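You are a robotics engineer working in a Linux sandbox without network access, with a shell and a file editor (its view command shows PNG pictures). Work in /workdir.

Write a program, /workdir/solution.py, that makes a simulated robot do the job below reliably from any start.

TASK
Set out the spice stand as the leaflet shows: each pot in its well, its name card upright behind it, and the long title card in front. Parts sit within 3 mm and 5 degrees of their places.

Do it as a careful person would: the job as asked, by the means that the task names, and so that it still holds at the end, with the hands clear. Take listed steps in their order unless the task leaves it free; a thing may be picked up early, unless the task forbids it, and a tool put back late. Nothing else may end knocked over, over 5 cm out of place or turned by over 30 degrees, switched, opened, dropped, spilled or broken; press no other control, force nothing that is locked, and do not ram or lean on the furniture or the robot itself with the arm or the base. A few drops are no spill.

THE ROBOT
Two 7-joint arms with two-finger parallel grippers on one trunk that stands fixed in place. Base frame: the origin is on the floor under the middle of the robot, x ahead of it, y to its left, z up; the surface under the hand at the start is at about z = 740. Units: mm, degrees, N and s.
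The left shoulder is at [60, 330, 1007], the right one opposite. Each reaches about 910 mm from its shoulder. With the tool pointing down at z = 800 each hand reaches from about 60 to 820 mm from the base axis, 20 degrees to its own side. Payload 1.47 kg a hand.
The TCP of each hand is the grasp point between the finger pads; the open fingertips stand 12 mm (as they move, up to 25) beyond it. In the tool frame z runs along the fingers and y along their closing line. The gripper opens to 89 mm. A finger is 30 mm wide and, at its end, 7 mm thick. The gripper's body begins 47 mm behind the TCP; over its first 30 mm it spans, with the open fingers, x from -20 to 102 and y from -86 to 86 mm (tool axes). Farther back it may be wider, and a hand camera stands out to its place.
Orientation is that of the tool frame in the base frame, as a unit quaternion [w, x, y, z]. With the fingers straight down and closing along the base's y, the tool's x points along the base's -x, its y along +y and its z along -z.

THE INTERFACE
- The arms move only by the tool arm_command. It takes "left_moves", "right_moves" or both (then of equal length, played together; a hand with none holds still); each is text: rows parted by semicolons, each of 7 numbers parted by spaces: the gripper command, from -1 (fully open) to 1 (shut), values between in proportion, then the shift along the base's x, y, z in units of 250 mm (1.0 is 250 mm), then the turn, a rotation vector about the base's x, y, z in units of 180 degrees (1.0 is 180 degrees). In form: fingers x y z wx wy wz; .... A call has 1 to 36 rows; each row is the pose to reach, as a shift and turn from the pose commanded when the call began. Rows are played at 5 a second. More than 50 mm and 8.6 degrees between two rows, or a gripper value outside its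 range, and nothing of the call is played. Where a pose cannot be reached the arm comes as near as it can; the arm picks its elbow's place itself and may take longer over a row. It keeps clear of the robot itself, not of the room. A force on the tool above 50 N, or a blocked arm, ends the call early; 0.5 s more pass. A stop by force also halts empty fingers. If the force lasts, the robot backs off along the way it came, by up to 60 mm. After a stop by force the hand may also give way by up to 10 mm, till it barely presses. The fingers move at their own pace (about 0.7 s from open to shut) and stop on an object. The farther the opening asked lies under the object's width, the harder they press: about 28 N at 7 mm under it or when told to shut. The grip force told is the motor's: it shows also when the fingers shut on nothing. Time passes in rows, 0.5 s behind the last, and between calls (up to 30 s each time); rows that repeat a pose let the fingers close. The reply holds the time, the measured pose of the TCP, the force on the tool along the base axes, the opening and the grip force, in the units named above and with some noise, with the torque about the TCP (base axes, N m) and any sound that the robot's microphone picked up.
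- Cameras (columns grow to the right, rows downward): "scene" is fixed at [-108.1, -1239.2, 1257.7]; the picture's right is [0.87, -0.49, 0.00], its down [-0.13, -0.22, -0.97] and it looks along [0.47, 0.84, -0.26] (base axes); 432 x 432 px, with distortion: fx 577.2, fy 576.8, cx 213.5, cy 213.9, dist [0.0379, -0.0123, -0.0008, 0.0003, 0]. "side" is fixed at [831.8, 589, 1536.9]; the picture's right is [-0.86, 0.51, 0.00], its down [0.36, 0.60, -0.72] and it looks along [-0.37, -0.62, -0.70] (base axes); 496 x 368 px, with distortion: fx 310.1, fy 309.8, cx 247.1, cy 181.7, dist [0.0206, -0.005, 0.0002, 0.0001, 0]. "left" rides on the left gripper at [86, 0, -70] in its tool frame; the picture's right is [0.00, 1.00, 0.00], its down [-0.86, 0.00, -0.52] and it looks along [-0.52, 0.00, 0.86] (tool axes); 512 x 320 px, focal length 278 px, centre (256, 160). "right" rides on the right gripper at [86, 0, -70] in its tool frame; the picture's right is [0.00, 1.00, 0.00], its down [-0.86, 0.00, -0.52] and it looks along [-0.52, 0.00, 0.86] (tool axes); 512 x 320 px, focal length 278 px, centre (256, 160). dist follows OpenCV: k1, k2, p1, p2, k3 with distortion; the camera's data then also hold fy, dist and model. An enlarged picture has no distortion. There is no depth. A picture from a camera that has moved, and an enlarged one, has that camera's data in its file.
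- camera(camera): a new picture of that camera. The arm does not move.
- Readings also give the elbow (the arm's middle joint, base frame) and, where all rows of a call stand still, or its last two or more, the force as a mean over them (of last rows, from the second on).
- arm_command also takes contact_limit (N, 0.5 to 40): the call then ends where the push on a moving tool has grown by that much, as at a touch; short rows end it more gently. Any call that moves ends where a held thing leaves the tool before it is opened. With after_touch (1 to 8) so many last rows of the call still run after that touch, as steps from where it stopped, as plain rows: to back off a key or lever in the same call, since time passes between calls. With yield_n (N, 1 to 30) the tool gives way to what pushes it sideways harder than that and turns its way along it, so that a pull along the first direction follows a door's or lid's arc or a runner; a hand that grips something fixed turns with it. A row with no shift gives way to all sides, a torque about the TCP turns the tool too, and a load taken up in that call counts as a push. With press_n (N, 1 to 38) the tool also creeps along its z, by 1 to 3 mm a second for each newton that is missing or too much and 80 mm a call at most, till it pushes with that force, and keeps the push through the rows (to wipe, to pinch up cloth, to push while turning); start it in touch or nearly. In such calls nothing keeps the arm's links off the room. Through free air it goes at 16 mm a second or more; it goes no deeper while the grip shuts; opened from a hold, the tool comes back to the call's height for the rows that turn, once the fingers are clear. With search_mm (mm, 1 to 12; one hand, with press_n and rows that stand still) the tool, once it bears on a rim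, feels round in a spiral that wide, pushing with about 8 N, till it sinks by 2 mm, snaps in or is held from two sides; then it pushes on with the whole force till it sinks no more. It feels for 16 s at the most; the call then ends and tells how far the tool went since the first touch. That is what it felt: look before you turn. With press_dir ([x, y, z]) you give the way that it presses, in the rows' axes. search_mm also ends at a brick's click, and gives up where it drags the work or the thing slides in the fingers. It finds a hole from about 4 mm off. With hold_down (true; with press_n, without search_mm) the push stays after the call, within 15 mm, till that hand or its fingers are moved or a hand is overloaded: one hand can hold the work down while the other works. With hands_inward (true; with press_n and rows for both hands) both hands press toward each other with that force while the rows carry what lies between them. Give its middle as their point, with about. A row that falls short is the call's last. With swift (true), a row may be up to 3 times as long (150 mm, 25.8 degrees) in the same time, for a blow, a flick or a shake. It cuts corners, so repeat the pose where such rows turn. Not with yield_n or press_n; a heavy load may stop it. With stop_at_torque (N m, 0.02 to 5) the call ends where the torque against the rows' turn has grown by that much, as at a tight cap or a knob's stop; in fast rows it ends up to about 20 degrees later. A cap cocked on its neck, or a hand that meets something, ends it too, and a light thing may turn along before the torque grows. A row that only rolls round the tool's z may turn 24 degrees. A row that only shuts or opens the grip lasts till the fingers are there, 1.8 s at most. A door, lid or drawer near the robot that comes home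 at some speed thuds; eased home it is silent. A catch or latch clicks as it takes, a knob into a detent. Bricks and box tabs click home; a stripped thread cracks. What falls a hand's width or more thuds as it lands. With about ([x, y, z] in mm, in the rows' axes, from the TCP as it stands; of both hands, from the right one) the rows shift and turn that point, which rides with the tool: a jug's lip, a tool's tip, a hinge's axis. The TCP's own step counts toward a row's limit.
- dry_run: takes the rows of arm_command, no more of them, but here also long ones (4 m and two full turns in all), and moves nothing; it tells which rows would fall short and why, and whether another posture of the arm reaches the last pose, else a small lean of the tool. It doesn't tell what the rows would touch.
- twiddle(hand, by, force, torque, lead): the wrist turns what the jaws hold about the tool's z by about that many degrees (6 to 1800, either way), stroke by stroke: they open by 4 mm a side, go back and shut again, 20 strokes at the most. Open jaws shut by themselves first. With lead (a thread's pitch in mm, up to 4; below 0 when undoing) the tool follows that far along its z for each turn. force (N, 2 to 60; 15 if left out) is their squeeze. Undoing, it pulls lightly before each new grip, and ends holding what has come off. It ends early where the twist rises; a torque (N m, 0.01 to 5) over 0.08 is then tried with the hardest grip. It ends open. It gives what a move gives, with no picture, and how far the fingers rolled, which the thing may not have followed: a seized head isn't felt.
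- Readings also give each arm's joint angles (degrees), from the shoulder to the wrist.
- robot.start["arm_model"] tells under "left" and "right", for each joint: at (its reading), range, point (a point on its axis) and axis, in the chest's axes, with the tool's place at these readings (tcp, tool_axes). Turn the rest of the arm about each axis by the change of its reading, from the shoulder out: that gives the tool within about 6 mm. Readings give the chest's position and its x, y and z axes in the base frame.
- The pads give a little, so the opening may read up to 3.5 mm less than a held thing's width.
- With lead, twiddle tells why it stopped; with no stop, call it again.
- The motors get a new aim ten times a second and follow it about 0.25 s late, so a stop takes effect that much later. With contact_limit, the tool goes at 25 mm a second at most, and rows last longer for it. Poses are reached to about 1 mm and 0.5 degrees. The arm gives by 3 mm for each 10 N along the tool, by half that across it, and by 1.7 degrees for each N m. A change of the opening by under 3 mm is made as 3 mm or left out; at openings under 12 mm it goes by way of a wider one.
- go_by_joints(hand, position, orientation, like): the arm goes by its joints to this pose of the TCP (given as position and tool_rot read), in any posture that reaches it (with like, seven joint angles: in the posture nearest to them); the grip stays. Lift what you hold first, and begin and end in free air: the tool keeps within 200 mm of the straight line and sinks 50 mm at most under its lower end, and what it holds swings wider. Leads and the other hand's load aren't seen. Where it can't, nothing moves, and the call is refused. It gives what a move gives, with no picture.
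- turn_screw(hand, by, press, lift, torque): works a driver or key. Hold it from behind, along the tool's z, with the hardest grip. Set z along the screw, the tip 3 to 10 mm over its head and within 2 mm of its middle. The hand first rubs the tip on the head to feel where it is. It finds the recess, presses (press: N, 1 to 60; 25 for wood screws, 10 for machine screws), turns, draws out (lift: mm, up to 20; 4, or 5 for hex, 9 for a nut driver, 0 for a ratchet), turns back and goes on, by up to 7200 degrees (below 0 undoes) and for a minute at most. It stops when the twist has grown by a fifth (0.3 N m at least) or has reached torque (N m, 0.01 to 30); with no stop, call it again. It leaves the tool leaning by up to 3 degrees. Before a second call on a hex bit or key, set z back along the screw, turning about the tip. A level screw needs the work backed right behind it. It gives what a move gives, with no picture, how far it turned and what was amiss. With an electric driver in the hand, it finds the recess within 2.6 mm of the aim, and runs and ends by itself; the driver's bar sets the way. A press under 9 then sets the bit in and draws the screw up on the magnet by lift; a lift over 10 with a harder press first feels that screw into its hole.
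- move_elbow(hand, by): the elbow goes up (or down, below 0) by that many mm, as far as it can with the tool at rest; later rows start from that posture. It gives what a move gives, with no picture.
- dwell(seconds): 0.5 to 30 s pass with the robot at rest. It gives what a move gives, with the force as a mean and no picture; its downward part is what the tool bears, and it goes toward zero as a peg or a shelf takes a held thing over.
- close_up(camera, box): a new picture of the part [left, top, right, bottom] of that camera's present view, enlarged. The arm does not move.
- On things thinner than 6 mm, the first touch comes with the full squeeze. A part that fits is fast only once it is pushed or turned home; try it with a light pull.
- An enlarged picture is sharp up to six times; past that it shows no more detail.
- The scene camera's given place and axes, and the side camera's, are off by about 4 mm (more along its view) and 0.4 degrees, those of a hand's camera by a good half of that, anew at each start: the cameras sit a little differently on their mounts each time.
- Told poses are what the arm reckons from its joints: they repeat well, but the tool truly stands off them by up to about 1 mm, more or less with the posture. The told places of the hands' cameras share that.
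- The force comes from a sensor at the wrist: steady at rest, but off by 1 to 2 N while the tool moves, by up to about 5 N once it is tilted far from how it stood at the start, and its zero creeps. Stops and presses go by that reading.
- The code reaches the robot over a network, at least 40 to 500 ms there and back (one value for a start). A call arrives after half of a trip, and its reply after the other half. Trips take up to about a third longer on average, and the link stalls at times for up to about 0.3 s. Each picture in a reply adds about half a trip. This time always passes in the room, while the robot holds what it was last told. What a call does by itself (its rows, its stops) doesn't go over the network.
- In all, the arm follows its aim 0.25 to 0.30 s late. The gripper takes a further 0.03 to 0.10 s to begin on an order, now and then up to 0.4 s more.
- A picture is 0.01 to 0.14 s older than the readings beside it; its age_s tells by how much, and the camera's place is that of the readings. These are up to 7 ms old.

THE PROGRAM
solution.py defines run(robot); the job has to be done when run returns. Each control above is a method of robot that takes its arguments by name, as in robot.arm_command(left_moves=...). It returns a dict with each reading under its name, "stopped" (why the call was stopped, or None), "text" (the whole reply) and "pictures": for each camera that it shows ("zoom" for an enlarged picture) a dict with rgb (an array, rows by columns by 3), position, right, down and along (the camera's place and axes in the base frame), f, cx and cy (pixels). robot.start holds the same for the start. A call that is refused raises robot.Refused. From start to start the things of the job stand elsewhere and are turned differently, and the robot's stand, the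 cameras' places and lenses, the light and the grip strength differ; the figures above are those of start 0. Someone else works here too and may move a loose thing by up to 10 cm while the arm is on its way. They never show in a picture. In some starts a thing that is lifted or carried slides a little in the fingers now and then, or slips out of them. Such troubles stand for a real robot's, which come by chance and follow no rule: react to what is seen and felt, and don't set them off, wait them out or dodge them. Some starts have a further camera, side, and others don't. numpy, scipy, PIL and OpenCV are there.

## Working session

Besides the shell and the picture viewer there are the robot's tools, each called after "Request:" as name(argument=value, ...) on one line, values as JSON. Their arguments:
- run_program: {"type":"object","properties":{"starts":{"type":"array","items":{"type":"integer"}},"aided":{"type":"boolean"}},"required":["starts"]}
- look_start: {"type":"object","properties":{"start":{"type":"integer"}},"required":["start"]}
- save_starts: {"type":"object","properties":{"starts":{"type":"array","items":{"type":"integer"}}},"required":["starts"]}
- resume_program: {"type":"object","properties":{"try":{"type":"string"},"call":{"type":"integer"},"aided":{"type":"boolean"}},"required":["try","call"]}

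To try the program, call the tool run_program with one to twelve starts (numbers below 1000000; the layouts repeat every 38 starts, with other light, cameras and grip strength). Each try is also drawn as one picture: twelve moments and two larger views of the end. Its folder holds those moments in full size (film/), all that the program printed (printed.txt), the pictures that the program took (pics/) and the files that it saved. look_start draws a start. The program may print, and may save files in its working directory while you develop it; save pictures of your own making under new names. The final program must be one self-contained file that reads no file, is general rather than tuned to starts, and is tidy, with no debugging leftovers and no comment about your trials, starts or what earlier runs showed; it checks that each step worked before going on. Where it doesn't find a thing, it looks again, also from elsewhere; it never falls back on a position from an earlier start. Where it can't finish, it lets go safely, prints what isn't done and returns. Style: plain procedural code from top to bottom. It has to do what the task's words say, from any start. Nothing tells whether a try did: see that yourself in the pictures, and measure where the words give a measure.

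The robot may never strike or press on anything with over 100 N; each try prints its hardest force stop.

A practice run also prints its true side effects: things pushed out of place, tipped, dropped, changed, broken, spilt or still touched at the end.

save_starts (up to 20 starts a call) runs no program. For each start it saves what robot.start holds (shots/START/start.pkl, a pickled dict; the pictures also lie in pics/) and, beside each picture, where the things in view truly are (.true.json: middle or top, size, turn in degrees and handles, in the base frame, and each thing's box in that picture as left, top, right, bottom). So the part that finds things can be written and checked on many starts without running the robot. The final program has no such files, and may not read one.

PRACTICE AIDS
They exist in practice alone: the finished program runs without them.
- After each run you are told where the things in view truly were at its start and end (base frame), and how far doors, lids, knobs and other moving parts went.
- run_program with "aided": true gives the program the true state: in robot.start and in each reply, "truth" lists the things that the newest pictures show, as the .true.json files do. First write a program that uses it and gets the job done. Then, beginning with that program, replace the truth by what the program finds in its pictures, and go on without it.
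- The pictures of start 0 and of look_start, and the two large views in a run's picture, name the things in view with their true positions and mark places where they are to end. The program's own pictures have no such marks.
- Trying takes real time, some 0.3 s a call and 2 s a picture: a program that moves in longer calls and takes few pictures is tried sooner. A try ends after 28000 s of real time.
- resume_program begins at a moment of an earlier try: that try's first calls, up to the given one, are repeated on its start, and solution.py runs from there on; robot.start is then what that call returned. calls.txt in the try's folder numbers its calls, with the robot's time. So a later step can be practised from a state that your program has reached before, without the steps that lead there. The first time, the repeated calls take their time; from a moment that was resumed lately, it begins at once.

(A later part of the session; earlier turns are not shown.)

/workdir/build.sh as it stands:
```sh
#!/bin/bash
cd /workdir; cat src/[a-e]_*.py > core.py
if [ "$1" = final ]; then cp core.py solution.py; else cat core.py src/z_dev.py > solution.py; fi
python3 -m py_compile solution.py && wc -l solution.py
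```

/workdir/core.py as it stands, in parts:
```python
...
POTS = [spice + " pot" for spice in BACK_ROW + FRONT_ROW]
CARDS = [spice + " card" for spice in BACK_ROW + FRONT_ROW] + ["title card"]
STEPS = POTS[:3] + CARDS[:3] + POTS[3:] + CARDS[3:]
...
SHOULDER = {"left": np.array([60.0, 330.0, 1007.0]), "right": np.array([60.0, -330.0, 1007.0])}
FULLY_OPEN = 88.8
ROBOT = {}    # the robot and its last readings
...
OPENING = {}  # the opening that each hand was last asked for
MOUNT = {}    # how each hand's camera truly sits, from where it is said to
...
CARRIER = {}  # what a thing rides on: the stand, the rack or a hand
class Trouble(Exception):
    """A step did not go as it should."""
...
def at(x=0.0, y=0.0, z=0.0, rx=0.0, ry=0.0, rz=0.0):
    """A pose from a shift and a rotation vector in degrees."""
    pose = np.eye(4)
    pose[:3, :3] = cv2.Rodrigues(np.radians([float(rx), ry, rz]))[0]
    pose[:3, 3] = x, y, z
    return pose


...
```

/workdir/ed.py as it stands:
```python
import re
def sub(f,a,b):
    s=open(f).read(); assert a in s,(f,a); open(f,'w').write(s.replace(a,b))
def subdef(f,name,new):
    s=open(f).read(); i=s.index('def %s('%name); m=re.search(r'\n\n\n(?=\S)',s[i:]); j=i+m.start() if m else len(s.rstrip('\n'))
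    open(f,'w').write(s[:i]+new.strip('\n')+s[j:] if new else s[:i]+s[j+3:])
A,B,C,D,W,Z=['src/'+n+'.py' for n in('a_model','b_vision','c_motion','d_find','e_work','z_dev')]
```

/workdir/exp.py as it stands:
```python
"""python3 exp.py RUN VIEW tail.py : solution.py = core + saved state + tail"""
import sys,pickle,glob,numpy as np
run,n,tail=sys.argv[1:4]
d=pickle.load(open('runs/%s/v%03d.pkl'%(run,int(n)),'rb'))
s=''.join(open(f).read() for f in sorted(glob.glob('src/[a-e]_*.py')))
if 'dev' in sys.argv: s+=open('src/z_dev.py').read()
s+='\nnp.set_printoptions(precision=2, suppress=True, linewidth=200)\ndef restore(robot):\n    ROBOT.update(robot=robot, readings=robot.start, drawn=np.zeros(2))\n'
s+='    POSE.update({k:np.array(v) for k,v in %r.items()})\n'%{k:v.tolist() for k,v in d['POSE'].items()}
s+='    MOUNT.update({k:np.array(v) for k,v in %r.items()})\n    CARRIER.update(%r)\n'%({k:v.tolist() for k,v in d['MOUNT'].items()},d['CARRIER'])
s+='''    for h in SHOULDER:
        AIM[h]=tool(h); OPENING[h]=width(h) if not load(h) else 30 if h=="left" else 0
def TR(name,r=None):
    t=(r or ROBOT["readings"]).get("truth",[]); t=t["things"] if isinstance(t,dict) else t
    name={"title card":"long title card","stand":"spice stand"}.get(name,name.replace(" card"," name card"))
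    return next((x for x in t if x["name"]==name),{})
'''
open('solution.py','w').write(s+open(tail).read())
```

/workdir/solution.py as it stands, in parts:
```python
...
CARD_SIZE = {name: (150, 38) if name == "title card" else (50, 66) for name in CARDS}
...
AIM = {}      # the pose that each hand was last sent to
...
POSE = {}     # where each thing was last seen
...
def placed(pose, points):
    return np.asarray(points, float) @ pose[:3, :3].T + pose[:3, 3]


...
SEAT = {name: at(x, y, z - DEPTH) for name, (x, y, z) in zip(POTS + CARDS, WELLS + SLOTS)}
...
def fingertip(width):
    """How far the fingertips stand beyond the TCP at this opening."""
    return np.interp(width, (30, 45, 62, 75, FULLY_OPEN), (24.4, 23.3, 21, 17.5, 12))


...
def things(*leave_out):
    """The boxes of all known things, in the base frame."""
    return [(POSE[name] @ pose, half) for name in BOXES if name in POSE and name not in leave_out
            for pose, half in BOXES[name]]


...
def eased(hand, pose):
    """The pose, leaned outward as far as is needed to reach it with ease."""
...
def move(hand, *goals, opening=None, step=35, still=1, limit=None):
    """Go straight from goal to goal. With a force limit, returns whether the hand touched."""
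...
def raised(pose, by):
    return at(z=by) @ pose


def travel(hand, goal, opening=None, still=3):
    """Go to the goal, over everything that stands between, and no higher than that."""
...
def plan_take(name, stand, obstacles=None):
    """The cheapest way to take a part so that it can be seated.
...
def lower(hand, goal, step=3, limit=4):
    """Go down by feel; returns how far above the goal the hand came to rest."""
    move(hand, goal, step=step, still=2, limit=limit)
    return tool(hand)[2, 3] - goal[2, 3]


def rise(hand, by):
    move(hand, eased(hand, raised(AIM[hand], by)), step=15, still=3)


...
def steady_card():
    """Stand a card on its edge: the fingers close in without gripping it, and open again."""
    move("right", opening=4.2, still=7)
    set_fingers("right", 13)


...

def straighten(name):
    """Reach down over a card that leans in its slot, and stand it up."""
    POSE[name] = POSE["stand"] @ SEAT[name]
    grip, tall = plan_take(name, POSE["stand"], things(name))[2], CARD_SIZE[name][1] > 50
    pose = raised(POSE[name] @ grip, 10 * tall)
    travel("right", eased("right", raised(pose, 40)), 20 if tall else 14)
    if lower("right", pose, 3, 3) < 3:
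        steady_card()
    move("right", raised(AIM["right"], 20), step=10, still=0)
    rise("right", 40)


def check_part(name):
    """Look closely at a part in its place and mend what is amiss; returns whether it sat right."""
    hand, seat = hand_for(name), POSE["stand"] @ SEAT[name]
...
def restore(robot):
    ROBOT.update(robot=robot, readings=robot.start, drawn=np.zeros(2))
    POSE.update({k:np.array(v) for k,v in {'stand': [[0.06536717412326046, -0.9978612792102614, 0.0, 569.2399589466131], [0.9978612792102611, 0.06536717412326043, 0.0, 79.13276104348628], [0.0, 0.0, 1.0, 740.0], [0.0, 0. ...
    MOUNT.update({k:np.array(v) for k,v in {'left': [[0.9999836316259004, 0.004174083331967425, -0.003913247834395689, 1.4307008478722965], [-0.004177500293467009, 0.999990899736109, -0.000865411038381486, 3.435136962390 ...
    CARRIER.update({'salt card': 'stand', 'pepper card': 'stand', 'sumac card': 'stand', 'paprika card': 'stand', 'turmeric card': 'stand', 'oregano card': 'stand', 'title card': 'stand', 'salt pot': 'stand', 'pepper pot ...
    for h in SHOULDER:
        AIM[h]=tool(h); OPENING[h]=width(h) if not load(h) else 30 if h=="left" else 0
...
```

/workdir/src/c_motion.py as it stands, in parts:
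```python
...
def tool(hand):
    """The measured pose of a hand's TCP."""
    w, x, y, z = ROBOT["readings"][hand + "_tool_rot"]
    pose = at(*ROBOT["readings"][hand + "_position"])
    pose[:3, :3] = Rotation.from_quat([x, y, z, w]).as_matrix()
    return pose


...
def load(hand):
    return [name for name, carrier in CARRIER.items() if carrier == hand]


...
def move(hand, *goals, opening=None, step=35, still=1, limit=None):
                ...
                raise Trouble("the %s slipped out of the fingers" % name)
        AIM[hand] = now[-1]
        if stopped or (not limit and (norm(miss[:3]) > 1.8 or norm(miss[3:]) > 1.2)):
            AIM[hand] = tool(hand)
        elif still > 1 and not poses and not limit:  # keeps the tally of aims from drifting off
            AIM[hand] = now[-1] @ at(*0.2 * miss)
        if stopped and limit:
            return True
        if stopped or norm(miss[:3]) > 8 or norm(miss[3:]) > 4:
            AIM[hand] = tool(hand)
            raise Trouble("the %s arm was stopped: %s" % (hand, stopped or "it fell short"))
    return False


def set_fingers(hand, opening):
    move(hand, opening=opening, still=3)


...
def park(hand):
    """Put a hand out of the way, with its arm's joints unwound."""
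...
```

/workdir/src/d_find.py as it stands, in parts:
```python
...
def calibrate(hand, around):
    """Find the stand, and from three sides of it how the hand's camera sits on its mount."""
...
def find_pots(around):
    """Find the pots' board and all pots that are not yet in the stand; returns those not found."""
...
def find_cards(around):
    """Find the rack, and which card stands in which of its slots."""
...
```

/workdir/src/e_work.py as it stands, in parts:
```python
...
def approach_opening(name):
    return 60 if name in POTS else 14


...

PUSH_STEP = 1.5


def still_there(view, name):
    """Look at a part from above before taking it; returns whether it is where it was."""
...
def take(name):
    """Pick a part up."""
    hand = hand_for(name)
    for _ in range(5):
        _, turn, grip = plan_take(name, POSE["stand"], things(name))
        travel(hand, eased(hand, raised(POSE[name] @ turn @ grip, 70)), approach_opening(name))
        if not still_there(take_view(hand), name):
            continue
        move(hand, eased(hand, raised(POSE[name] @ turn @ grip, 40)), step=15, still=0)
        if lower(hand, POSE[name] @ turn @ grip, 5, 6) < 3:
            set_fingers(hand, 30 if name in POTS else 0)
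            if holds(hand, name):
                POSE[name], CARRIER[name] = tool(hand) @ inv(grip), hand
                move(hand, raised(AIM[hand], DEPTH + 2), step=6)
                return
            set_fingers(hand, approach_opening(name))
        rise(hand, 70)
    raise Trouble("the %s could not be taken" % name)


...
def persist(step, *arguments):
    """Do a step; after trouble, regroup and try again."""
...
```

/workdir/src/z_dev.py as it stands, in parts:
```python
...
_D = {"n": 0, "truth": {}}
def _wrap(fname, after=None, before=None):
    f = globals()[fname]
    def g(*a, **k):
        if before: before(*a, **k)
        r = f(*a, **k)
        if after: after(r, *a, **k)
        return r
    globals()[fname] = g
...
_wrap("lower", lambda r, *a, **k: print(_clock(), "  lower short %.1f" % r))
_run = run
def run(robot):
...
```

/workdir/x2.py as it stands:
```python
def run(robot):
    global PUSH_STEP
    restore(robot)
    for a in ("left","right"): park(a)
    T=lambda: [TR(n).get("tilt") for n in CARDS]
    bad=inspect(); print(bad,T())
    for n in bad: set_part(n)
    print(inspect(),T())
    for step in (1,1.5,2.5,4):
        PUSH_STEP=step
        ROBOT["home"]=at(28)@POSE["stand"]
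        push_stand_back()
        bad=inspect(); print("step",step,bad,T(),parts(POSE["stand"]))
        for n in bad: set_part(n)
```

```bash
cd /workdir && grep -A60 "PART oregano" runs/019_start20/log.txt | cut -c1-150 | head -42; grep "SITS v1 " runs/019_start20/log.txt; grep "fit v1 " runs/019_start20/log.txt | awk '{printf "%s %s; ", $4,$NF}'
```

```text
 576.0 PART oregano card
 576.0   park left [ 560.  480. 1020.] [ -18.    9.    2.   98.   -0.   74. -121.] 
 578.2   mv r [566. 117. 913.] e [0.2 0.  0.2] 0.1 sl 35 roll 249 w 12.8 F [ 0. -0. -0.] j [28 47 23]  
 578.2   fit v8 stand [569.3  79.4 740.    0.    0.   86.3] q 0.90
 578.2   fit v8 oregano card [578.2 152.8 756.7   4.4   4.5  86.2] q 0.80
 578.2 SITS v8 oregano card leaning [-0.1 -0.1 -0.3  5.7  0.3  0. ] TRUE tilt 6
 578.2 STRAIGHTEN oregano card
 580.6   mv r [578. 151. 872.] e [-0.2 -0.1 -0.1] 0.2 sl 40 roll 225 w 20.1 F [ 0.  0. -0.] j [29 50 21]  
 584.0   mv r [578. 151. 838.] e [ 1.3  0.3 -6.6] 0.3 sl 43 roll 225 w 20.1 F [ 0. -0.  0.] j [29 52 20] stopped in row 14 (right hand): the force on 
 584.0   lower short 6.7
 585.0   mv r [578. 151. 858.] e [-0.3 -0.5  0.6] 0.2 sl 41 roll 225 w 20.1 F [ 0.  0. -0.] j [29 51 20]  
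 586.8   mv r [578. 151. 898.] e [ 0.1 -0.2  0.1] 0.1 sl 34 roll 225 w 20.1 F [ 0.  0. -0.] j [29 49 21]  
 586.8   fit v9 stand [569.4  79.3 740.    0.    0.   86.3] q 0.90
 586.8   fit v9 oregano card [577.9 152.4 757.    4.8   4.8  86.2] q 0.75
 586.8 SITS v9 oregano card leaning [-0.5  0.3  0.   6.1  0.2  0. ] TRUE tilt 6
 586.8 STRAIGHTEN oregano card
 588.7   mv r [578. 151. 872.] e [-0.3 -0.4  0.1] 0.5 sl 42 roll 225 w 20.1 F [ 0.  0. -0.] j [28 50 21]  
 591.9   mv r [578. 151. 838.] e [ 1.1  0.1 -6.6] 0.5 sl 45 roll 225 w 20.1 F [ 0. -0.  1.] j [28 52 20] stopped in row 13 (right hand): the force on 
 591.9   lower short 6.7
 592.9   mv r [578. 151. 859.] e [ 0.3  0.2 -0.4] 0.1 sl 43 roll 225 w 20.1 F [ 0.  0. -0.] j [28 50 21]  
 594.7   mv r [578. 151. 899.] e [ 0.1 -0.4 -0.2] 0.1 sl 35 roll 224 w 20.1 F [ 0.  0. -0.] j [29 49 21]  
 594.7   fit v10 stand [569.4  79.1 740.    0.    0.   86.3] q 0.90
 594.7   fit v10 oregano card [578.1 153.  756.9   3.9   4.1  86.3] q 0.65
 594.7 SITS v10 oregano card leaning [ 0.3  0.1 -0.1  5.1  0.3  0.1] TRUE tilt 6
 594.7 STRAIGHTEN oregano card
 596.5   mv r [578. 150. 872.] e [-0.1 -0.4 -0.3] 0.2 sl 39 roll 225 w 20.1 F [ 0.  0. -0.] j [29 50 21]  
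 599.8   mv r [578. 150. 839.] e [ 0.9 -0.1 -6.7] 0.2 sl 43 roll 225 w 20.1 F [ 0. -0.  1.] j [29 52 20] stopped in row 14 (right hand): the force on 
 599.8   lower short 6.8
 600.8   mv r [577. 150. 858.] e [-0.  -0.7  0.4] 0.0 sl 41 roll 225 w 20.1 F [ 0.  0. -0.] j [29 51 20]  
 602.5   mv r [578. 150. 898.] e [-0.  -0.2  0.1] 0.0 sl 34 roll 224 w 20.1 F [ 0.  0. -0.] j [29 49 21]  
 602.5   fit v11 stand [569.3  79.3 740.    0.    0.   86.3] q 0.91
 602.5   fit v11 oregano card [578.  154.  756.8   3.7   4.   86.3] q 0.63
 602.5 SITS v11 oregano card leaning [ 1.   0.1 -0.2  4.9  0.4  0. ] TRUE tilt 6
 602.5 STRAIGHTEN oregano card
 604.4   mv r [578. 151. 872.] e [ 0.1 -0.1  0.2] 0.2 sl 39 roll 225 w 20.1 F [ 0.  0. -0.] j [29 50 20]  
 607.8   mv r [579. 151. 838.] e [ 1.6  0.7 -6.5] 0.2 sl 42 roll 225 w 20.1 F [0. 0. 0.] j [29 52 20] stopped in row 14 (right hand): the force on the
 607.8   lower short 6.7
 608.8   mv r [577. 151. 858.] e [-0.4 -1.3  0.2] 0.0 sl 41 roll 225 w 20.1 F [-0. -0. -0.] j [29 51 20]  
 610.5   mv r [578. 151. 898.] e [-0.3 -0.6  0.1] 0.0 sl 34 roll 224 w 20.1 F [ 0.  0. -0.] j [29 49 21]  
 610.5   fit v12 stand [569.3  79.3 740.    0.    0.   86.3] q 0.91
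 610.5   fit v12 oregano card [578.1 153.7 756.8   3.7   3.9  86.3] q 0.67
 610.5 SITS v12 oregano card leaning [ 0.8  0.1 -0.2  4.9  0.3  0.1] TRUE tilt 6
 522.2 SITS v1 salt pot right [ 0.4 -0.3 -0.8 -0.1 -0.5  0. ] TRUE tilt 0
 522.2 SITS v1 pepper pot right [-0.3  0.6 -0.8 -0.3 -0.6  0. ] TRUE tilt 0
 522.2 SITS v1 sumac pot right [ 0.8 -0.2 -0.3 -0.1  0.   0. ] TRUE tilt 0
 522.2 SITS v1 salt card right [ 0.4 -0.  -0.2  0.2  0.2 -0. ] TRUE tilt 0
 522.2 SITS v1 pepper card leaning [-0.3  0.  -0.3 -5.3  0.1 -0.1] TRUE tilt 6
 522.2 SITS v1 sumac card right [ 0.  -0.1 -0.1  0.2  0.3  0. ] TRUE tilt 0
 522.2 SITS v1 paprika pot right [ 0.2  0.  -0.5  0.3 -0.7  0. ] TRUE tilt 0
 522.2 SITS v1 turmeric pot right [ 0.4 -0.1 -1.   0.4 -0.4  0. ] TRUE tilt 0
 522.2 SITS v1 oregano pot right [ 0.2  0.1 -0.7  0.4 -0.   0. ] TRUE tilt 0
 522.2 SITS v1 paprika card right [ 0.1  0.1 -0.  -0.4 -0.  -0. ] TRUE tilt 0
 522.2 SITS v1 turmeric card leaning [ 0.2  0.5 -0.1 -5.5 -0.  -0. ] TRUE tilt 6
 522.2 SITS v1 oregano card leaning [ 0.1  0.  -0.   5.6  0.3  0. ] TRUE tilt 6
 522.2 SITS v1 title card right [-0.8  0.  -0.4 -0.3  0.2  0.1] TRUE tilt 0
stand 0.83; salt 0.94; pepper 0.91; sumac 0.96; salt 0.60; pepper 0.85; sumac 0.88; paprika 0.90; turmeric 0.97; oregano 0.89; paprika 0.65; turmeric 0.66; oregano 0.79; title 0.88; 
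```

```bash
cd /workdir && cat > e4.py <<'E'
from ed import *
subdef(W,'straighten','''
def straighten(name):
    """Reach over the top of a card that leans in its slot, and stand it up."""
    POSE[name], height = POSE["stand"] @ SEAT[name], CARD_SIZE[name][1]
    overlap, opening = (13, 14) if name == "title card" else (7, 20)
    pose = POSE[name] @ plan_take(name, POSE["stand"], things(name))[2]
    lowest = placed(pose, [(x, 0, fingertip(0)) for x in (-15, 15)])[:, 2].min()
    pose = raised(pose, POSE[name][2, 3] + height - overlap - lowest)
    travel("right", eased("right", raised(pose, 30)), opening)
    if lower("right", pose, 3, 3) < 3:
        steady_card()
    move("right", raised(AIM["right"], 20), step=10, still=0)
    rise("right", 35)
''')
s=open('exp.py').read()
s=s.replace("open('solution.py','w').write(s+open(tail).read())",'''s+=open(tail).read()
if 'dev' in sys.argv: s+="""
_x=run
def run(robot):
    import sys
    out=sys.stdout; sys.stdout=open("log.txt","w")
    try: _x(robot)
    except Exception: print(_tb.format_exc()[-600:])
    finally:
        sys.stdout.close(); sys.stdout=out
        print("".join(l for l in open("log.txt") if not l.lstrip()[:1].isdigit()))
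"""
open('solution.py','w').write(s)''')
open('exp.py','w').write(s)
E
python3 e4.py; python3 exp.py 014_start20 64 x2.py dev
```

```text
(no output)
```

Request:
resume_program(try="014_start20", call=283, aided=true)

```text
start 20: the program ran to its end; ended at 583 s after 40 calls; force stops 0; side effects: mp stand is still touched; picture: runs/020_start20/film.png
truly, at the start (base frame, mm): spice stand middle [686.0, 74.0, 768.0], turned 87.0 degrees; paprika pot middle [666.0, 278.0, 771.0], turned -84.0 degrees; paprika name card middle [766.0, -290.0, 785.0], turned -83.0 degrees; turmeric pot middle [577.0, 351.0, 771.0], turned -84.0 degrees; turmeric name card middle [748.0, -147.0, 785.0], turned -83.0 degrees; oregano pot middle [745.0, 287.0, 771.0], turned -84.0 degrees; oregano name card middle [668.0, -157.0, 785.0], turned -83.0 degrees; salt pot middle [664.0, 347.0, 771.0], turned -151.0 degrees; salt name card middle [686.0, -300.0, 785.0], turned -83.0 degrees; pepper pot middle [586.0, 269.0, 771.0], turned -84.0 degrees; pepper name card middle [757.0, -218.0, 785.0], turned -83.0 degrees; sumac pot middle [736.0, 368.0, 771.0], turned -84.0 degrees; sumac name card middle [677.0, -229.0, 785.0], turned -83.0 degrees; long title card middle [598.0, -239.0, 771.0], turned -83.0 degrees; blue lead middle [606.0, -610.0, 743.0]; grey pot board middle [661.0, 319.0, 746.0], turned -84.0 degrees
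truly, at the end (base frame, mm): spice stand middle [583.0, 79.0, 768.0], turned 87.0 degrees; paprika pot middle [620.0, 3.0, 776.0], turned -109.0 degrees; paprika name card middle [582.0, 6.0, 790.0], turned 86.0 degrees; turmeric pot middle [625.0, 77.0, 776.0], turned -107.0 degrees; turmeric name card middle [587.0, 79.0, 790.0], turned 87.0 degrees; oregano pot middle [629.0, 151.0, 776.0], turned -97.0 degrees; oregano name card middle [591.0, 152.0, 790.0], turned 87.0 degrees; salt pot middle [536.0, 8.0, 802.0], turned 174.0 degrees; salt name card middle [497.0, 11.0, 816.0], turned 86.0 degrees; pepper pot middle [540.0, 81.0, 802.0], turned -107.0 degrees; pepper name card middle [502.0, 84.0, 816.0], turned 87.0 degrees; sumac pot middle [544.0, 155.0, 802.0], turned -107.0 degrees; sumac name card middle [506.0, 157.0, 816.0], turned 87.0 degrees; long title card middle [669.0, 73.0, 765.0], turned 87.0 degrees; grey pot board middle [661.0, 319.0, 746.0], turned -84.0 degrees; grey card board middle [677.0, -229.0, 752.0], turned -83.0 degrees
['pepper card', 'turmeric card', 'oregano card'] [0, 6, 0, 0, 6, 6, 0]
[] [0, 0, 0, 0, 0, 0, 0]
File "solution.py", line 1198, in run
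    try: _x(robot)
         ~~^^^^^^^
  File "solution.py", line 1190, in run
    push_stand_back()
    ~~~~~~~~~~~~~~~^^
  File "solution.py", line 849, in push_stand_back
    move(hand, shift @ before @ grip, step=PUSH_STEP, still=3, limit=25)
    ~~~~^^^^^^^^^^^^^^^^^^^^^^^^^^^^^^^^^^^^^^^^^^^^^^^^^^^^^^^^^^^^^^^^
  File "solution.py", line 1112, in g
    r = f(*a, **k)
  File "solution.py", line 468, in move
    raise Trouble("the %s arm was stopped: %s" % (hand, stopped or "it fell short"))
<run_path>.Trouble: the right arm was stopped: it fell short
```

```bash
cd /workdir && grep -A22 "INSPECT \[\]" runs/020_start20/log.txt | cut -c1-150 | head -14; tail -4 runs/020_start20/calls.txt; grep -h -A12 "SITS title" runs/013_start0/log.txt | cut -c1-130 | tail -9
```

```text
 566.5 INSPECT []
[] [0, 0, 0, 0, 0, 0, 0]
 566.5   park left [ 560.  480. 1020.] [ -18.    9.    2.   98.   -0.   74. -121.] 
 570.5   mv r [436.  88. 874.] e [0.5 0.2 0.5] 0.1 sl 192 roll 303 w 75.7 F [1. 0. 1.] j [22 21 32]  
 570.5   fit v9 stand [569.   79.6 740.    0.    0.   86.3] q 0.88
 572.0   mv r [436.  88. 814.] e [-0.   0.1  0.3] 0.2 sl 199 roll 302 w 75.7 F [ 1. -0.  1.] j [25 28 28]  
 575.0   mv r [436.  88. 764.] e [ 0.2 -0.3  0.2] 0.2 sl 200 roll 301 w 75.7 F [ 1. -0.  0.] j [28 33 25]  
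 575.0   lower short -0.3
 576.4   mv r [446.  88. 764.] e [-0.4  0.3  0.3] 0.2 sl 194 roll 302 w 75.7 F [ 0. -0.  0.] j [27 34 24]  
File "solution.py", line 1198, in run
    try: _x(robot)
         ~~^^^^^^^
  File "solution.py", line 1190, in run
    push_stand_back()
320 572.0 s arm_command
321 575.0 s arm_command
322 576.4 s arm_command
323 582.9 s arm_command
 437.5   mv l [450.  -6. 814.] e [ 0.4 -0.2  0.3] 0.4 sl 252 roll 49 w 74.9 F [ 0. -0.  0.] elb 1264  
 440.5   mv l [450.  -6. 765.] e [ 0.4 -0.1 -0. ] 0.3 sl 254 roll 51 w 74.9 F [ 0. -0.  0.] elb 1245  
 440.5   lower short -0.1
 445.0   mv l [508.  -4. 763.] e [ 3.7 -1.3  0.3] 0.6 sl 212 roll 45 w 74.9 F [-6. -1. -0.] elb 1226  
 448.4   mv l [493.  -3. 874.] e [0.1 0.7 0.5] 0.3 sl 216 roll 44 w 74.9 F [ 0. -0.  0.] elb 1273  
 448.4   fit v58 stand [621.5   5.2 740.    0.    0.  -86.8] q 0.83
 450.0   mv l [489.  -3. 874.] e [-0.1 -0.6  0.8] 0.3 sl 220 roll 44 w 74.9 F [ 0. -0.  0.] elb 1274  
 450.0   fit v59 stand [621.7   5.5 740.    0.    0.  -86.8] q 0.87
 451.4   mv l [488.  -2. 814.] e [0.6 0.4 0.1] 0.2 sl 229 roll 46 w 74.9 F [-0.  0.  0.] elb 1255  
```

```bash
cd /workdir && cat > x3.py <<'E'
def run(robot):
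    restore(robot)
    T=lambda: [TR(n).get("tilt") for n in CARDS]
    robot.camera(camera="scene"); ROBOT["readings"]=robot.camera(camera="left")
    for step,n,lim in ((1,30,25),(1,15,None),(2,10,25),(2,10,None),(4,6,None)):
        p0=tool("right")[:3,3]
        rows=";".join("%.4f %.6f 0 0 0 0 0"%(1-2*75/88.8,step*(k+1)/250) for k in range(n))
        r=ROBOT["readings"]=robot.arm_command(right_moves=rows,**({"contact_limit":lim} if lim else {}))
        print(step,n,lim,"moved",tool("right")[:3,3]-p0,"F",r["right_wrist_force"],r["right_ft_torque"],r["stopped"],T(),TR("stand").get("centre"), r["text"].split("right_elbow")[1].split("chest position")[0][25:])
E
python3 exp.py 020_start20 9 x3.py
```

```text
(no output)
```

Request:
resume_program(try="020_start20", call=322, aided=true)

```text
start 20: the program crashed; ended at 577 s after 2 calls; force stops 0; side effects: none; picture: runs/021_start20/film.png
truly, at the start (base frame, mm): spice stand middle [686.0, 74.0, 768.0], turned 87.0 degrees; paprika pot middle [666.0, 278.0, 771.0], turned -84.0 degrees; paprika name card middle [766.0, -290.0, 785.0], turned -83.0 degrees; turmeric pot middle [577.0, 351.0, 771.0], turned -84.0 degrees; turmeric name card middle [748.0, -147.0, 785.0], turned -83.0 degrees; oregano pot middle [745.0, 287.0, 771.0], turned -84.0 degrees; oregano name card middle [668.0, -157.0, 785.0], turned -83.0 degrees; salt pot middle [664.0, 347.0, 771.0], turned -151.0 degrees; salt name card middle [686.0, -300.0, 785.0], turned -83.0 degrees; pepper pot middle [586.0, 269.0, 771.0], turned -84.0 degrees; pepper name card middle [757.0, -218.0, 785.0], turned -83.0 degrees; sumac pot middle [736.0, 368.0, 771.0], turned -84.0 degrees; sumac name card middle [677.0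, -229.0, 785.0], turned -83.0 degrees; long title card middle [598.0, -239.0, 771.0], turned -83.0 degrees; blue lead middle [606.0, -610.0, 743.0]; grey pot board middle [661.0, 319.0, 746.0], turned -84.0 degrees
truly, at the end (base frame, mm): spice stand middle [569.0, 79.0, 768.0], turned 86.0 degrees; paprika pot middle [607.0, 3.0, 776.0], turned -108.0 degrees; paprika name card middle [568.0, 6.0, 790.0], turned 86.0 degrees; turmeric pot middle [612.0, 77.0, 776.0], turned -108.0 degrees; turmeric name card middle [573.0, 79.0, 790.0], turned 86.0 degrees; oregano pot middle [617.0, 150.0, 776.0], turned -98.0 degrees; oregano name card middle [578.0, 153.0, 790.0], turned 86.0 degrees; salt pot middle [523.0, 9.0, 802.0], turned 175.0 degrees; salt name card middle [484.0, 11.0, 816.0], turned 86.0 degrees; pepper pot middle [526.0, 82.0, 802.0], turned -108.0 degrees; pepper name card middle [489.0, 84.0, 816.0], turned 86.0 degrees; sumac pot middle [532.0, 156.0, 802.0], turned -108.0 degrees; sumac name card middle [493.0, 158.0, 816.0], turned 87.0 degrees; long title card middle [656.0, 73.0, 765.0], turned 86.0 degrees; grey pot board middle [661.0, 319.0, 746.0], turned -84.0 degrees; grey card board middle [677.0, -229.0, 752.0], turned -83.0 degrees
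Traceback (most recent call last):
  File "solution.py", line 1120, in run
    p0=tool("right")[:3,3]
       ~~~~^^^^^^^^^
  File "solution.py", line 359, in tool
    w, x, y, z = ROBOT["readings"][hand + "_tool_rot"]
                 ~~~~~~~~~~~~~~~~~^^^^^^^^^^^^^^^^^^^^
KeyError: 'right_tool_rot'
```

```bash
cd /workdir && sed -i 's/; ROBOT\["readings"\]=robot.camera(camera="left")/; robot.camera(camera="left")/' x3.py && python3 exp.py 020_start20 9 x3.py
```

```text
(no output)
```

Request:
resume_program(try="020_start20", call=322, aided=true)

```text
start 20: the program ran to its end; ended at 594 s after 7 calls; force stops 0; side effects: mp stand is still touched; picture: runs/022_start20/film.png
truly, at the start (base frame, mm): spice stand middle [686.0, 74.0, 768.0], turned 87.0 degrees; paprika pot middle [666.0, 278.0, 771.0], turned -84.0 degrees; paprika name card middle [766.0, -290.0, 785.0], turned -83.0 degrees; turmeric pot middle [577.0, 351.0, 771.0], turned -84.0 degrees; turmeric name card middle [748.0, -147.0, 785.0], turned -83.0 degrees; oregano pot middle [745.0, 287.0, 771.0], turned -84.0 degrees; oregano name card middle [668.0, -157.0, 785.0], turned -83.0 degrees; salt pot middle [664.0, 347.0, 771.0], turned -151.0 degrees; salt name card middle [686.0, -300.0, 785.0], turned -83.0 degrees; pepper pot middle [586.0, 269.0, 771.0], turned -84.0 degrees; pepper name card middle [757.0, -218.0, 785.0], turned -83.0 degrees; sumac pot middle [736.0, 368.0, 771.0], turned -84.0 degrees; sumac name card middle [677.0, -229.0, 785.0], turned -83.0 degrees; long title card middle [598.0, -239.0, 771.0], turned -83.0 degrees; blue lead middle [606.0, -610.0, 743.0]; grey pot board middle [661.0, 319.0, 746.0], turned -84.0 degrees
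truly, at the end (base frame, mm): spice stand middle [662.0, 74.0, 768.0], turned 86.0 degrees; paprika pot middle [699.0, -2.0, 776.0], turned -109.0 degrees; paprika name card middle [665.0, 1.0, 790.0], turned 86.0 degrees; turmeric pot middle [703.0, 71.0, 776.0], turned -108.0 degrees; turmeric name card middle [666.0, 74.0, 790.0], turned 87.0 degrees; oregano pot middle [708.0, 146.0, 776.0], turned -96.0 degrees; oregano name card middle [674.0, 146.0, 790.0], turned 86.0 degrees; salt pot middle [614.0, 4.0, 802.0], turned 174.0 degrees; salt name card middle [580.0, 6.0, 816.0], turned 86.0 degrees; pepper pot middle [619.0, 77.0, 802.0], turned -107.0 degrees; pepper name card middle [584.0, 79.0, 816.0], turned 86.0 degrees; sumac pot middle [623.0, 150.0, 802.0], turned -107.0 degrees; sumac name card middle [589.0, 152.0, 816.0], turned 86.0 degrees; long title card middle [748.0, 68.0, 765.0], turned 86.0 degrees; grey pot board middle [661.0, 319.0, 746.0], turned -84.0 degrees; grey card board middle [677.0, -229.0, 752.0], turned -83.0 degrees
1 30 25 moved [21.3  3.4  0.2] F [-10.6, 0.4, 3.2] [-0.04, 0.18, -0.14] None [0, 0, 0, 0, 0, 0, 0] [582.0, 79.0, 768.0] 
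right joints allow a turn about the tool's z of: [340.0, -90.0]

1 15 None moved [15.5  0.8  0.3] F [-10.5, 0.1, 4.3] [-0.05, 0.14, -0.13] None [0, 0, 0, 0, 0, 0, 0] [597.0, 78.0, 768.0] 
right joints allow a turn about the tool's z of: [340.0, -90.0]

2 10 25 moved [20.7 -0.1 -0.1] F [-9.6, 0.7, 3.1] [-0.09, 0.17, -0.11] None [0, 0, 0, 0, 0, 0, 0] [618.0, 77.0, 768.0] 
right joints allow a turn about the tool's z of: [340.0, -80.0]

2 10 None moved [19.3 -0.1  0.1] F [-11.6, -1.0, 4.9] [-0.03, 0.16, -0.1] None [0, 0, 0, 0, 0, 0, 0] [637.0, 76.0, 768.0] 
right joints allow a turn about the tool's z of: [340.0, -80.0]

4 6 None moved [24.4  0.4 -0.7] F [-12.5, -0.1, 8.2] [-0.24, 0.07, -0.4] None [7, 7, 7, 7, 0, 7, 0] [662.0, 74.0, 768.0] 
right joints allow a turn about the tool's z of: [330.0, -80.0]
```

```bash
cd /workdir && cat > e5.py <<'E'
from ed import *
sub(W,'step=PUSH_STEP','step=1')
sub(W,'''

PUSH_STEP = 1.5
''','')
sub(C,'norm(miss[:3]) > 8 or','norm(miss[:3]) > (18 if limit else 8) or')
sub(W,'''                POSE[name], CARRIER[name] = tool(hand) @ inv(grip), hand
''','''                POSE[name], CARRIER[name] = tool(hand) @ inv(grip), hand
                ROBOT["taken at"] = tool(hand)
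''')
s=open(W).read()
s=s[:s.index('def run(robot)')]+'''def survey():
    """Find the stand, the pots and the cards."""
    for hand in SHOULDER:
        park(hand)
    calibrate("left", (650, 20))
    x, y = POSE["stand"][:2, 3]
    if find_pots((x, y + 245)):
        raise Trouble("the pots were not all found")
    park("left")
    calibrate("right", (x, y))
    find_cards((x, y - 270))


def withdraw(hand):
    """Put back what a hand still holds, and take the hand out of the way."""
    for name in load(hand):
        travel(hand, eased(hand, raised(ROBOT["taken at"], 40)))
        lower(hand, ROBOT["taken at"])
        del CARRIER[name]
        set_fingers(hand, approach_opening(name))
    park(hand)


def run(robot):
    ROBOT.update(robot=robot, readings=robot.start)
    for hand in SHOULDER:
        AIM[hand], OPENING[hand], MOUNT[hand] = tool(hand), FULLY_OPEN, at()
    try:
        survey()
        persist(draw_stand_near)
        for name in STEPS:
            persist(set_part, name)
        for name in persist(inspect):
            persist(set_part, name)
        persist(push_stand_back)
        for name in persist(inspect):
            persist(set_part, name)
        print("The spice stand is set out.")
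    except (Trouble, robot.Refused) as trouble:
        print("Not finished: %s." % trouble)
        print("Not in place:", ", ".join(name for name in STEPS if CARRIER.get(name) != "stand") or "nothing")
    for hand in ("right", "left"):
        try:
            withdraw(hand)
        except (Trouble, robot.Refused) as trouble:
            print("The %s hand is not clear: %s." % (hand, trouble))
'''
open(W,'w').write(s)
s=open(Z).read()
s=s[:s.index('_run = run')]+'''def _verdict():
    t = {}
    for c in ("scene", "right", "left"):
        r = ROBOT["robot"].camera(camera=c).get("truth")
        if r is None: return ""
        t.update({x["name"]: x for x in (r["things"] if isinstance(r, dict) else r)})
    t = {**_D["truth"], **t}
    if "spice stand" not in t: return "no stand"
    S = at(*t["spice stand"]["centre"][:2], 740, rz=t["spice stand"]["yaw"]); bad = []; worst = 0
    for n in STEPS:
        x = t.get({"title card": "long title card"}.get(n, n.replace(" card", " name card")))
        if not x: bad.append(n + "?"); continue
        e = placed(inv(S @ SEAT[n]), x["centre"]) - (0, 0, 19 if n in POTS else CARD_SIZE[n][1] / 2); worst = max(worst, norm(e))
        if norm(e) > 3 or x["tilt"] > 2: bad.append("%s %s tilt %s" % (n, e.round(), x["tilt"]))
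    return "VERDICT %s worst %.1f" % (bad or "ok", worst)
def _keep(r, hand, *a):
    ROBOT["robot"]; t = ROBOT["readings"].get("truth")
    if t is not None: _D["truth"].update({x["name"]: x for x in (t["things"] if isinstance(t, dict) else t)})
_wrap("move", lambda r, hand, *a, **k: _keep(r, hand))
_wrap("park", lambda r, hand: _keep(r, hand))
_run = run
def run(robot):
    import sys, io
    out = sys.stdout; log = open("log.txt", "w"); sys.stdout = log; t = _tm.time()
    try:
        _run(robot)
    except Exception:
        _tb.print_exc(file=log); print("EXC", _tb.format_exc().splitlines()[-1], file=log)
    finally:
        sys.stdout = out; log.close()
    L = open("log.txt").read().splitlines()
    print("real %.0f s" % (_tm.time() - t), [l.split("INSPECT")[1] for l in L if "INSPECT" in l], "straighten", sum("STRAIGHTEN" in l for l in L), [l[:90] for l in L if l.startswith(("trying", "Not", "EXC", "The"))], _verdict())
'''
open(Z,'w').write(s)
E
python3 e5.py; ./build.sh
```

```text
1205 solution.py
```

Request:
run_program(starts=[1,8,17,31,36,7], aided=true)

```text
start 1: the program ran to its end; ended at 641 s after 331 calls; force stops 0; side effects: none; picture: runs/023_start1/film.png
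truly, at the start (base frame, mm): spice stand middle [682.0, 75.0, 768.0], turned -91.0 degrees; paprika pot middle [698.0, 262.0, 771.0], turned -89.0 degrees; paprika name card middle [770.0, -283.0, 785.0], turned -86.0 degrees; turmeric pot middle [616.0, 342.0, 771.0], turned -89.0 degrees; turmeric name card middle [761.0, -140.0, 785.0], turned -86.0 degrees; oregano pot middle [781.0, 257.0, 771.0], turned -99.0 degrees; oregano name card middle [681.0, -145.0, 785.0], turned -86.0 degrees; salt pot middle [696.0, 344.0, 771.0], turned -89.0 degrees; salt name card middle [690.0, -289.0, 785.0], turned -86.0 degrees; pepper pot middle [618.0, 261.0, 771.0], turned -89.0 degrees; pepper name card middle [766.0, -212.0, 785.0], turned -86.0 degrees; sumac pot middle [776.0, 345.0, 771.0], turned -89.0 degrees; sumac name card middle [686.0, -217.0, 785.0], turned -86.0 degrees; long title card middle [606.0, -222.0, 771.0], turned -86.0 degrees; blue lead middle [606.0, -610.0, 743.0]; red lead middle [606.0, -460.0, 743.0]
truly, at the end (base frame, mm): spice stand middle [677.0, 71.0, 768.0], turned -91.0 degrees; paprika pot middle [634.0, 145.0, 776.0], turned -86.0 degrees; paprika name card middle [674.0, 144.0, 790.0], turned -91.0 degrees; turmeric pot middle [633.0, 71.0, 776.0], turned -120.0 degrees; turmeric name card middle [673.0, 71.0, 790.0], turned -92.0 degrees; oregano pot middle [633.0, -2.0, 776.0], turned -103.0 degrees; oregano name card middle [672.0, -2.0, 790.0], turned -91.0 degrees; salt pot middle [719.0, 144.0, 802.0], turned -105.0 degrees; salt name card middle [759.0, 143.0, 816.0], turned -91.0 degrees; pepper pot middle [718.0, 70.0, 802.0], turned -100.0 degrees; pepper name card middle [762.0, 70.0, 816.0], turned -91.0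 degrees; sumac pot middle [717.0, -3.0, 802.0], turned -101.0 degrees; sumac name card middle [757.0, -3.0, 816.0], turned -91.0 degrees; long title card middle [590.0, 72.0, 765.0], turned -91.0 degrees; red lead middle [606.0, -460.0, 743.0]; blue lead middle [606.0, -610.0, 743.0]
real 296 s [" ['oregano card']", " ['pepper card', 'paprika pot', 'title card']"] straighten 4 ['trying again: the right arm was stopped: it fell short', 'trying again: the right arm was stopped: it fell short', 'trying again: the right arm was stopped: it fell short', 'Not finished: the right arm was stopped: it fell short.', 'Not in place: nothing'] VERDICT ['pepper card [-0.  4.  0.] tilt 7'] worst 4.0

start 8: the program ran to its end; ended at 570 s after 298 calls; force stops 0; side effects: none; picture: runs/023_start8/film.png
truly, at the start (base frame, mm): spice stand middle [641.0, 73.0, 768.0], turned -92.0 degrees; paprika pot middle [665.0, 284.0, 771.0], turned -104.0 degrees; paprika name card middle [773.0, -265.0, 785.0], turned -85.0 degrees; turmeric pot middle [608.0, 384.0, 771.0], turned -104.0 degrees; turmeric name card middle [759.0, -122.0, 785.0], turned -85.0 degrees; oregano pot middle [738.0, 253.0, 771.0], turned 123.0 degrees; oregano name card middle [680.0, -129.0, 785.0], turned -85.0 degrees; salt pot middle [683.0, 344.0, 771.0], turned 74.0 degrees; salt name card middle [693.0, -272.0, 785.0], turned -85.0 degrees; pepper pot middle [588.0, 304.0, 771.0], turned -104.0 degrees; pepper name card middle [766.0, -193.0, 785.0], turned -85.0 degrees; sumac pot middle [758.0, 328.0, 771.0], turned -108.0 degrees; sumac name card middle [686.0, -201.0, 785.0], turned -85.0 degrees; long title card middle [607.0, -208.0, 771.0], turned -85.0 degrees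; blue lead middle [606.0, -610.0, 743.0]; yellow lead middle [606.0, -760.0, 743.0]
truly, at the end (base frame, mm): spice stand middle [630.0, 72.0, 768.0], turned -93.0 degrees; paprika pot middle [590.0, 147.0, 776.0], turned -114.0 degrees; paprika name card middle [629.0, 145.0, 790.0], turned -93.0 degrees; turmeric pot middle [586.0, 74.0, 776.0], turned -137.0 degrees; turmeric name card middle [626.0, 72.0, 790.0], turned -93.0 degrees; oregano pot middle [583.0, 1.0, 776.0], turned 100.0 degrees; oregano name card middle [622.0, -1.0, 790.0], turned -93.0 degrees; salt pot middle [675.0, 143.0, 802.0], turned 55.0 degrees; salt name card middle [714.0, 141.0, 816.0], turned -93.0 degrees; pepper pot middle [671.0, 70.0, 802.0], turned -125.0 degrees; pepper name card middle [711.0, 68.0, 816.0], turned -93.0 degrees; sumac pot middle [668.0, -3.0, 802.0], turned -141.0 degrees; sumac name card middle [707.0, -5.0, 816.0], turned -93.0 degrees; long title card middle [543.0, 76.0, 765.0], turned -93.0 degrees; red lead middle [606.0, -460.0, 743.0]; blue lead middle [606.0, -610.0, 743.0]
real 261 s [" ['paprika card', 'oregano card']", ' []'] straighten 0 ['The spice stand is set out.'] VERDICT ok worst 1.5

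start 17: the program ran to its end; ended at 717 s after 340 calls; force stops 0; side effects: none; picture: runs/023_start17/film.png
truly, at the start (base frame, mm): spice stand middle [686.0, -15.0, 768.0], turned 4.0 degrees; paprika pot middle [661.0, 172.0, 771.0], turned -101.0 degrees; paprika name card middle [777.0, -367.0, 785.0], turned -87.0 degrees; turmeric pot middle [599.0, 268.0, 771.0], turned -101.0 degrees; turmeric name card middle [768.0, -223.0, 785.0], turned -87.0 degrees; oregano pot middle [740.0, 157.0, 771.0], turned -101.0 degrees; oregano name card middle [688.0, -228.0, 785.0], turned -87.0 degrees; salt pot middle [677.0, 253.0, 771.0], turned -101.0 degrees; salt name card middle [697.0, -372.0, 785.0], turned -87.0 degrees; pepper pot middle [593.0, 200.0, 771.0], turned 7.0 degrees; pepper name card middle [773.0, -295.0, 785.0], turned -87.0 degrees; sumac pot middle [756.0, 237.0, 771.0], turned -101.0 degrees; sumac name card middle [693.0, -300.0, 785.0], turned -87.0 degrees; long title card middle [613.0, -305.0, 771.0], turned -87.0 degrees; red lead middle [606.0, -560.0, 743.0]; blue lead middle [606.0, -710.0, 743.0]
truly, at the end (base frame, mm): spice stand middle [600.0, 3.0, 768.0], turned 7.0 degrees; paprika pot middle [531.0, -49.0, 776.0], turned -104.0 degrees; paprika name card middle [526.0, -10.0, 790.0], turned 7.0 degrees; turmeric pot middle [605.0, -40.0, 776.0], turned -124.0 degrees; turmeric name card middle [600.0, -1.0, 790.0], turned 7.0 degrees; oregano pot middle [678.0, -30.0, 776.0], turned -104.0 degrees; oregano name card middle [673.0, 8.0, 790.0], turned 7.0 degrees; salt pot middle [522.0, 36.0, 802.0], turned -124.0 degrees; salt name card middle [517.0, 74.0, 816.0], turned 7.0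 degrees; pepper pot middle [594.0, 45.0, 802.0], turned -6.0 degrees; pepper name card middle [590.0, 84.0, 816.0], turned 7.0 degrees; sumac pot middle [668.0, 54.0, 802.0], turned -114.0 degrees; sumac name card middle [663.0, 92.0, 816.0], turned 7.0 degrees; long title card middle [610.0, -83.0, 765.0], turned 7.0 degrees; red lead middle [606.0, -560.0, 743.0]; red plug middle [715.0, -523.0, 747.0], turned -90.0 degrees
real 318 s [" ['paprika card']", ' []'] straighten 1 ['trying again: the stand is not where it was', 'trying again: the oregano card does not go into its place', 'The spice stand is set out.'] VERDICT ok worst 1.0

start 31: the program ran to its end; ended at 350 s after 175 calls; force stops 0; side effects: mp pot paprika on the floor; picture: runs/023_start31/film.png
truly, at the start (base frame, mm): spice stand middle [685.0, -76.0, 768.0], turned -92.0 degrees; paprika pot middle [682.0, 118.0, 771.0], turned -89.0 degrees; paprika name card middle [737.0, -428.0, 785.0], turned -101.0 degrees; turmeric pot middle [600.0, 198.0, 771.0], turned -89.0 degrees; turmeric name card middle [765.0, -287.0, 785.0], turned -101.0 degrees; oregano pot middle [762.0, 120.0, 771.0], turned -89.0 degrees; oregano name card middle [687.0, -272.0, 785.0], turned -101.0 degrees; salt pot middle [680.0, 200.0, 771.0], turned -89.0 degrees; salt name card middle [658.0, -413.0, 785.0], turned -101.0 degrees; pepper pot middle [602.0, 116.0, 771.0], turned -89.0 degrees; pepper name card middle [751.0, -358.0, 785.0], turned -101.0 degrees; sumac pot middle [751.0, 190.0, 771.0], turned 47.0 degrees; sumac name card middle [673.0, -342.0, 785.0], turned -101.0 degrees; long title card middle [594.0, -326.0, 771.0], turned -101.0 degrees; grey pot board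 middle [681.0, 159.0, 746.0], turned -89.0 degrees
truly, at the end (base frame, mm): spice stand middle [584.0, -68.0, 768.0], turned -91.0 degrees; paprika pot middle [153.0, 435.0, 23.0], turned -22.0 degrees; paprika name card middle [737.0, -428.0, 785.0], turned -101.0 degrees; turmeric pot middle [600.0, 198.0, 771.0], turned -89.0 degrees; turmeric name card middle [765.0, -287.0, 785.0], turned -101.0 degrees; oregano pot middle [762.0, 120.0, 771.0], turned -89.0 degrees; oregano name card middle [687.0, -271.0, 785.0], turned -101.0 degrees; salt pot middle [626.0, 4.0, 802.0], turned -99.0 degrees; salt name card middle [666.0, 5.0, 816.0], turned -91.0 degrees; pepper pot middle [625.0, -69.0, 802.0], turned -109.0 degrees; pepper name card middle [664.0, -69.0, 816.0], turned -91.0 degrees; sumac pot middle [624.0, -143.0, 802.0], turned -4.0 degrees; sumac name card middle [663.0, -144.0, 816.0], turned -91.0 degrees; long title card middle [594.0, -326.0, 771.0], turned -101.0 degrees; red lead middle [606.0, -610.0, 743.0]; grey card board middle [672.0, -342.0, 752.0], turned -101.0 degrees
real 155 s [] straighten 3 ['trying again: the paprika pot slipped out of the fingers', "EXC KeyError: 'paprika pot'"] VERDICT ['paprika pot [-421. -397. -753.] tilt 90', 'turmeric pot [-266.   54.   -5.] tilt 0', 'oregano pot [-265.  218.   -5.] tilt 0', 'paprika card [431. 163.  -5.] tilt 0', 'turmeric card [216. 189.  -5.] tilt 0', 'oregano card [127. 111.  -5.] tilt 0', 'title card [258. 102.   6.] tilt 0'] worst 949.7

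start 36: the program ran to its end; ended at 135 s after 59 calls; force stops 0; side effects: none; picture: runs/023_start36/film.png
truly, at the start (base frame, mm): spice stand middle [692.0, -81.0, 768.0], turned -92.0 degrees; paprika pot middle [673.0, 135.0, 771.0], turned 114.0 degrees; paprika name card middle [743.0, -446.0, 785.0], turned -96.0 degrees; turmeric pot middle [608.0, 204.0, 771.0], turned -89.0 degrees; turmeric name card middle [758.0, -303.0, 785.0], turned -96.0 degrees; oregano pot middle [769.0, 124.0, 771.0], turned -89.0 degrees; oregano name card middle [678.0, -295.0, 785.0], turned -96.0 degrees; salt pot middle [672.0, 208.0, 771.0], turned 0.0 degrees; salt name card middle [664.0, -438.0, 785.0], turned -96.0 degrees; pepper pot middle [609.0, 122.0, 771.0], turned -89.0 degrees; pepper name card middle [751.0, -374.0, 785.0], turned -96.0 degrees; sumac pot middle [759.0, 190.0, 771.0], turned 175.0 degrees; sumac name card middle [671.0, -366.0, 785.0], turned -96.0 degrees; long title card middle [592.0, -358.0, 771.0], turned -96.0 degrees; grey pot board middle [689.0, 164.0, 746.0], turned -89.0 degrees
truly, at the end (base frame, mm): spice stand middle [592.0, -73.0, 768.0], turned -91.0 degrees; paprika pot middle [673.0, 135.0, 771.0], turned 114.0 degrees; paprika name card middle [743.0, -446.0, 785.0], turned -96.0 degrees; turmeric pot middle [608.0, 204.0, 771.0], turned -89.0 degrees; turmeric name card middle [758.0, -303.0, 785.0], turned -96.0 degrees; oregano pot middle [769.0, 124.0, 771.0], turned -89.0 degrees; oregano name card middle [678.0, -295.0, 785.0], turned -96.0 degrees; salt pot middle [635.0, 0.0, 802.0], turned -11.0 degrees; salt name card middle [664.0, -438.0, 785.0], turned -96.0 degrees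; pepper pot middle [606.0, 121.0, 771.0], turned -84.0 degrees; pepper name card middle [751.0, -374.0, 785.0], turned -96.0 degrees; sumac pot middle [759.0, 190.0, 771.0], turned 175.0 degrees; sumac name card middle [671.0, -366.0, 785.0], turned -96.0 degrees; long title card middle [592.0, -358.0, 771.0], turned -96.0 degrees; red lead middle [606.0, -610.0, 743.0]; grey card board middle [671.0, -366.0, 752.0], turned -96.0 degrees
real 63 s [] straighten 0 ['trying again: the pepper pot slipped out of the fingers', "EXC KeyError: 'pepper pot'"] VERDICT ['pepper pot [-194.  -31.  -31.] tilt 0', 'sumac pot [-340.  120.  -31.] tilt 0', 'salt card [438.  -3. -31.] tilt 0', 'pepper card [298.  83. -31.] tilt 0', 'sumac card [218.   3. -31.] tilt 0', 'paprika pot [-135.  120.   -5.] tilt 0', 'turmeric pot [-277.   54.   -5.] tilt 0', 'oregano pot [-274.  217.   -5.] tilt 0', 'paprika card [444. 161.  -5.] tilt 0', 'turmeric card [227. 174.  -5.] tilt 0', 'oregano card [146.  94.  -5.] tilt 0', 'title card [285.  92.   6.] tilt 0'] worst 472.8

start 7: the program ran to its end; ended at 762 s after 355 calls; force stops 0; side effects: none; picture: runs/023_start7/film.png
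truly, at the start (base frame, mm): spice stand middle [692.0, -36.0, 768.0], turned -86.0 degrees; paprika pot middle [656.0, 188.0, 771.0], turned -94.0 degrees; paprika name card middle [764.0, -395.0, 785.0], turned -91.0 degrees; turmeric pot middle [581.0, 275.0, 771.0], turned -94.0 degrees; turmeric name card middle [767.0, -251.0, 785.0], turned -91.0 degrees; oregano pot middle [735.0, 183.0, 771.0], turned -94.0 degrees; oregano name card middle [687.0, -249.0, 785.0], turned -91.0 degrees; salt pot middle [661.0, 270.0, 771.0], turned -94.0 degrees; salt name card middle [684.0, -393.0, 785.0], turned -91.0 degrees; pepper pot middle [576.0, 193.0, 771.0], turned -94.0 degrees; pepper name card middle [766.0, -323.0, 785.0], turned -91.0 degrees; sumac pot middle [752.0, 284.0, 771.0], turned 95.0 degrees; sumac name card middle [686.0, -321.0, 785.0], turned -91.0 degrees; long title card middle [606.0, -319.0, 771.0], turned -91.0 degrees; red lead middle [606.0, -560.0, 743.0]; blue lead middle [606.0, -710.0, 743.0]
truly, at the end (base frame, mm): spice stand middle [691.0, -32.0, 768.0], turned -86.0 degrees; paprika pot middle [641.0, 38.0, 776.0], turned -137.0 degrees; paprika name card middle [680.0, 40.0, 790.0], turned -85.0 degrees; turmeric pot middle [647.0, -36.0, 776.0], turned -119.0 degrees; turmeric name card middle [687.0, -33.0, 790.0], turned -86.0 degrees; oregano pot middle [652.0, -109.0, 776.0], turned -132.0 degrees; oregano name card middle [692.0, -105.0, 790.0], turned -86.0 degrees; salt pot middle [726.0, 44.0, 802.0], turned -104.0 degrees; salt name card middle [765.0, 47.0, 816.0], turned -85.0 degrees; pepper pot middle [731.0, -29.0, 802.0], turned -118.0 degrees; pepper name card middle [771.0, -25.0, 816.0], turned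 -86.0 degrees; sumac pot middle [737.0, -102.0, 802.0], turned 27.0 degrees; sumac name card middle [776.0, -98.0, 816.0], turned -86.0 degrees; long title card middle [604.0, -40.0, 765.0], turned -85.0 degrees; red lead middle [606.0, -560.0, 743.0]; red plug middle [715.0, -523.0, 747.0], turned -90.0 degrees
real 341 s [' []', ' []'] straighten 0 ['trying again: the salt pot could not be taken', 'trying again: the salt pot could not be taken', 'The spice stand is set out.'] VERDICT ok worst 2.4
```

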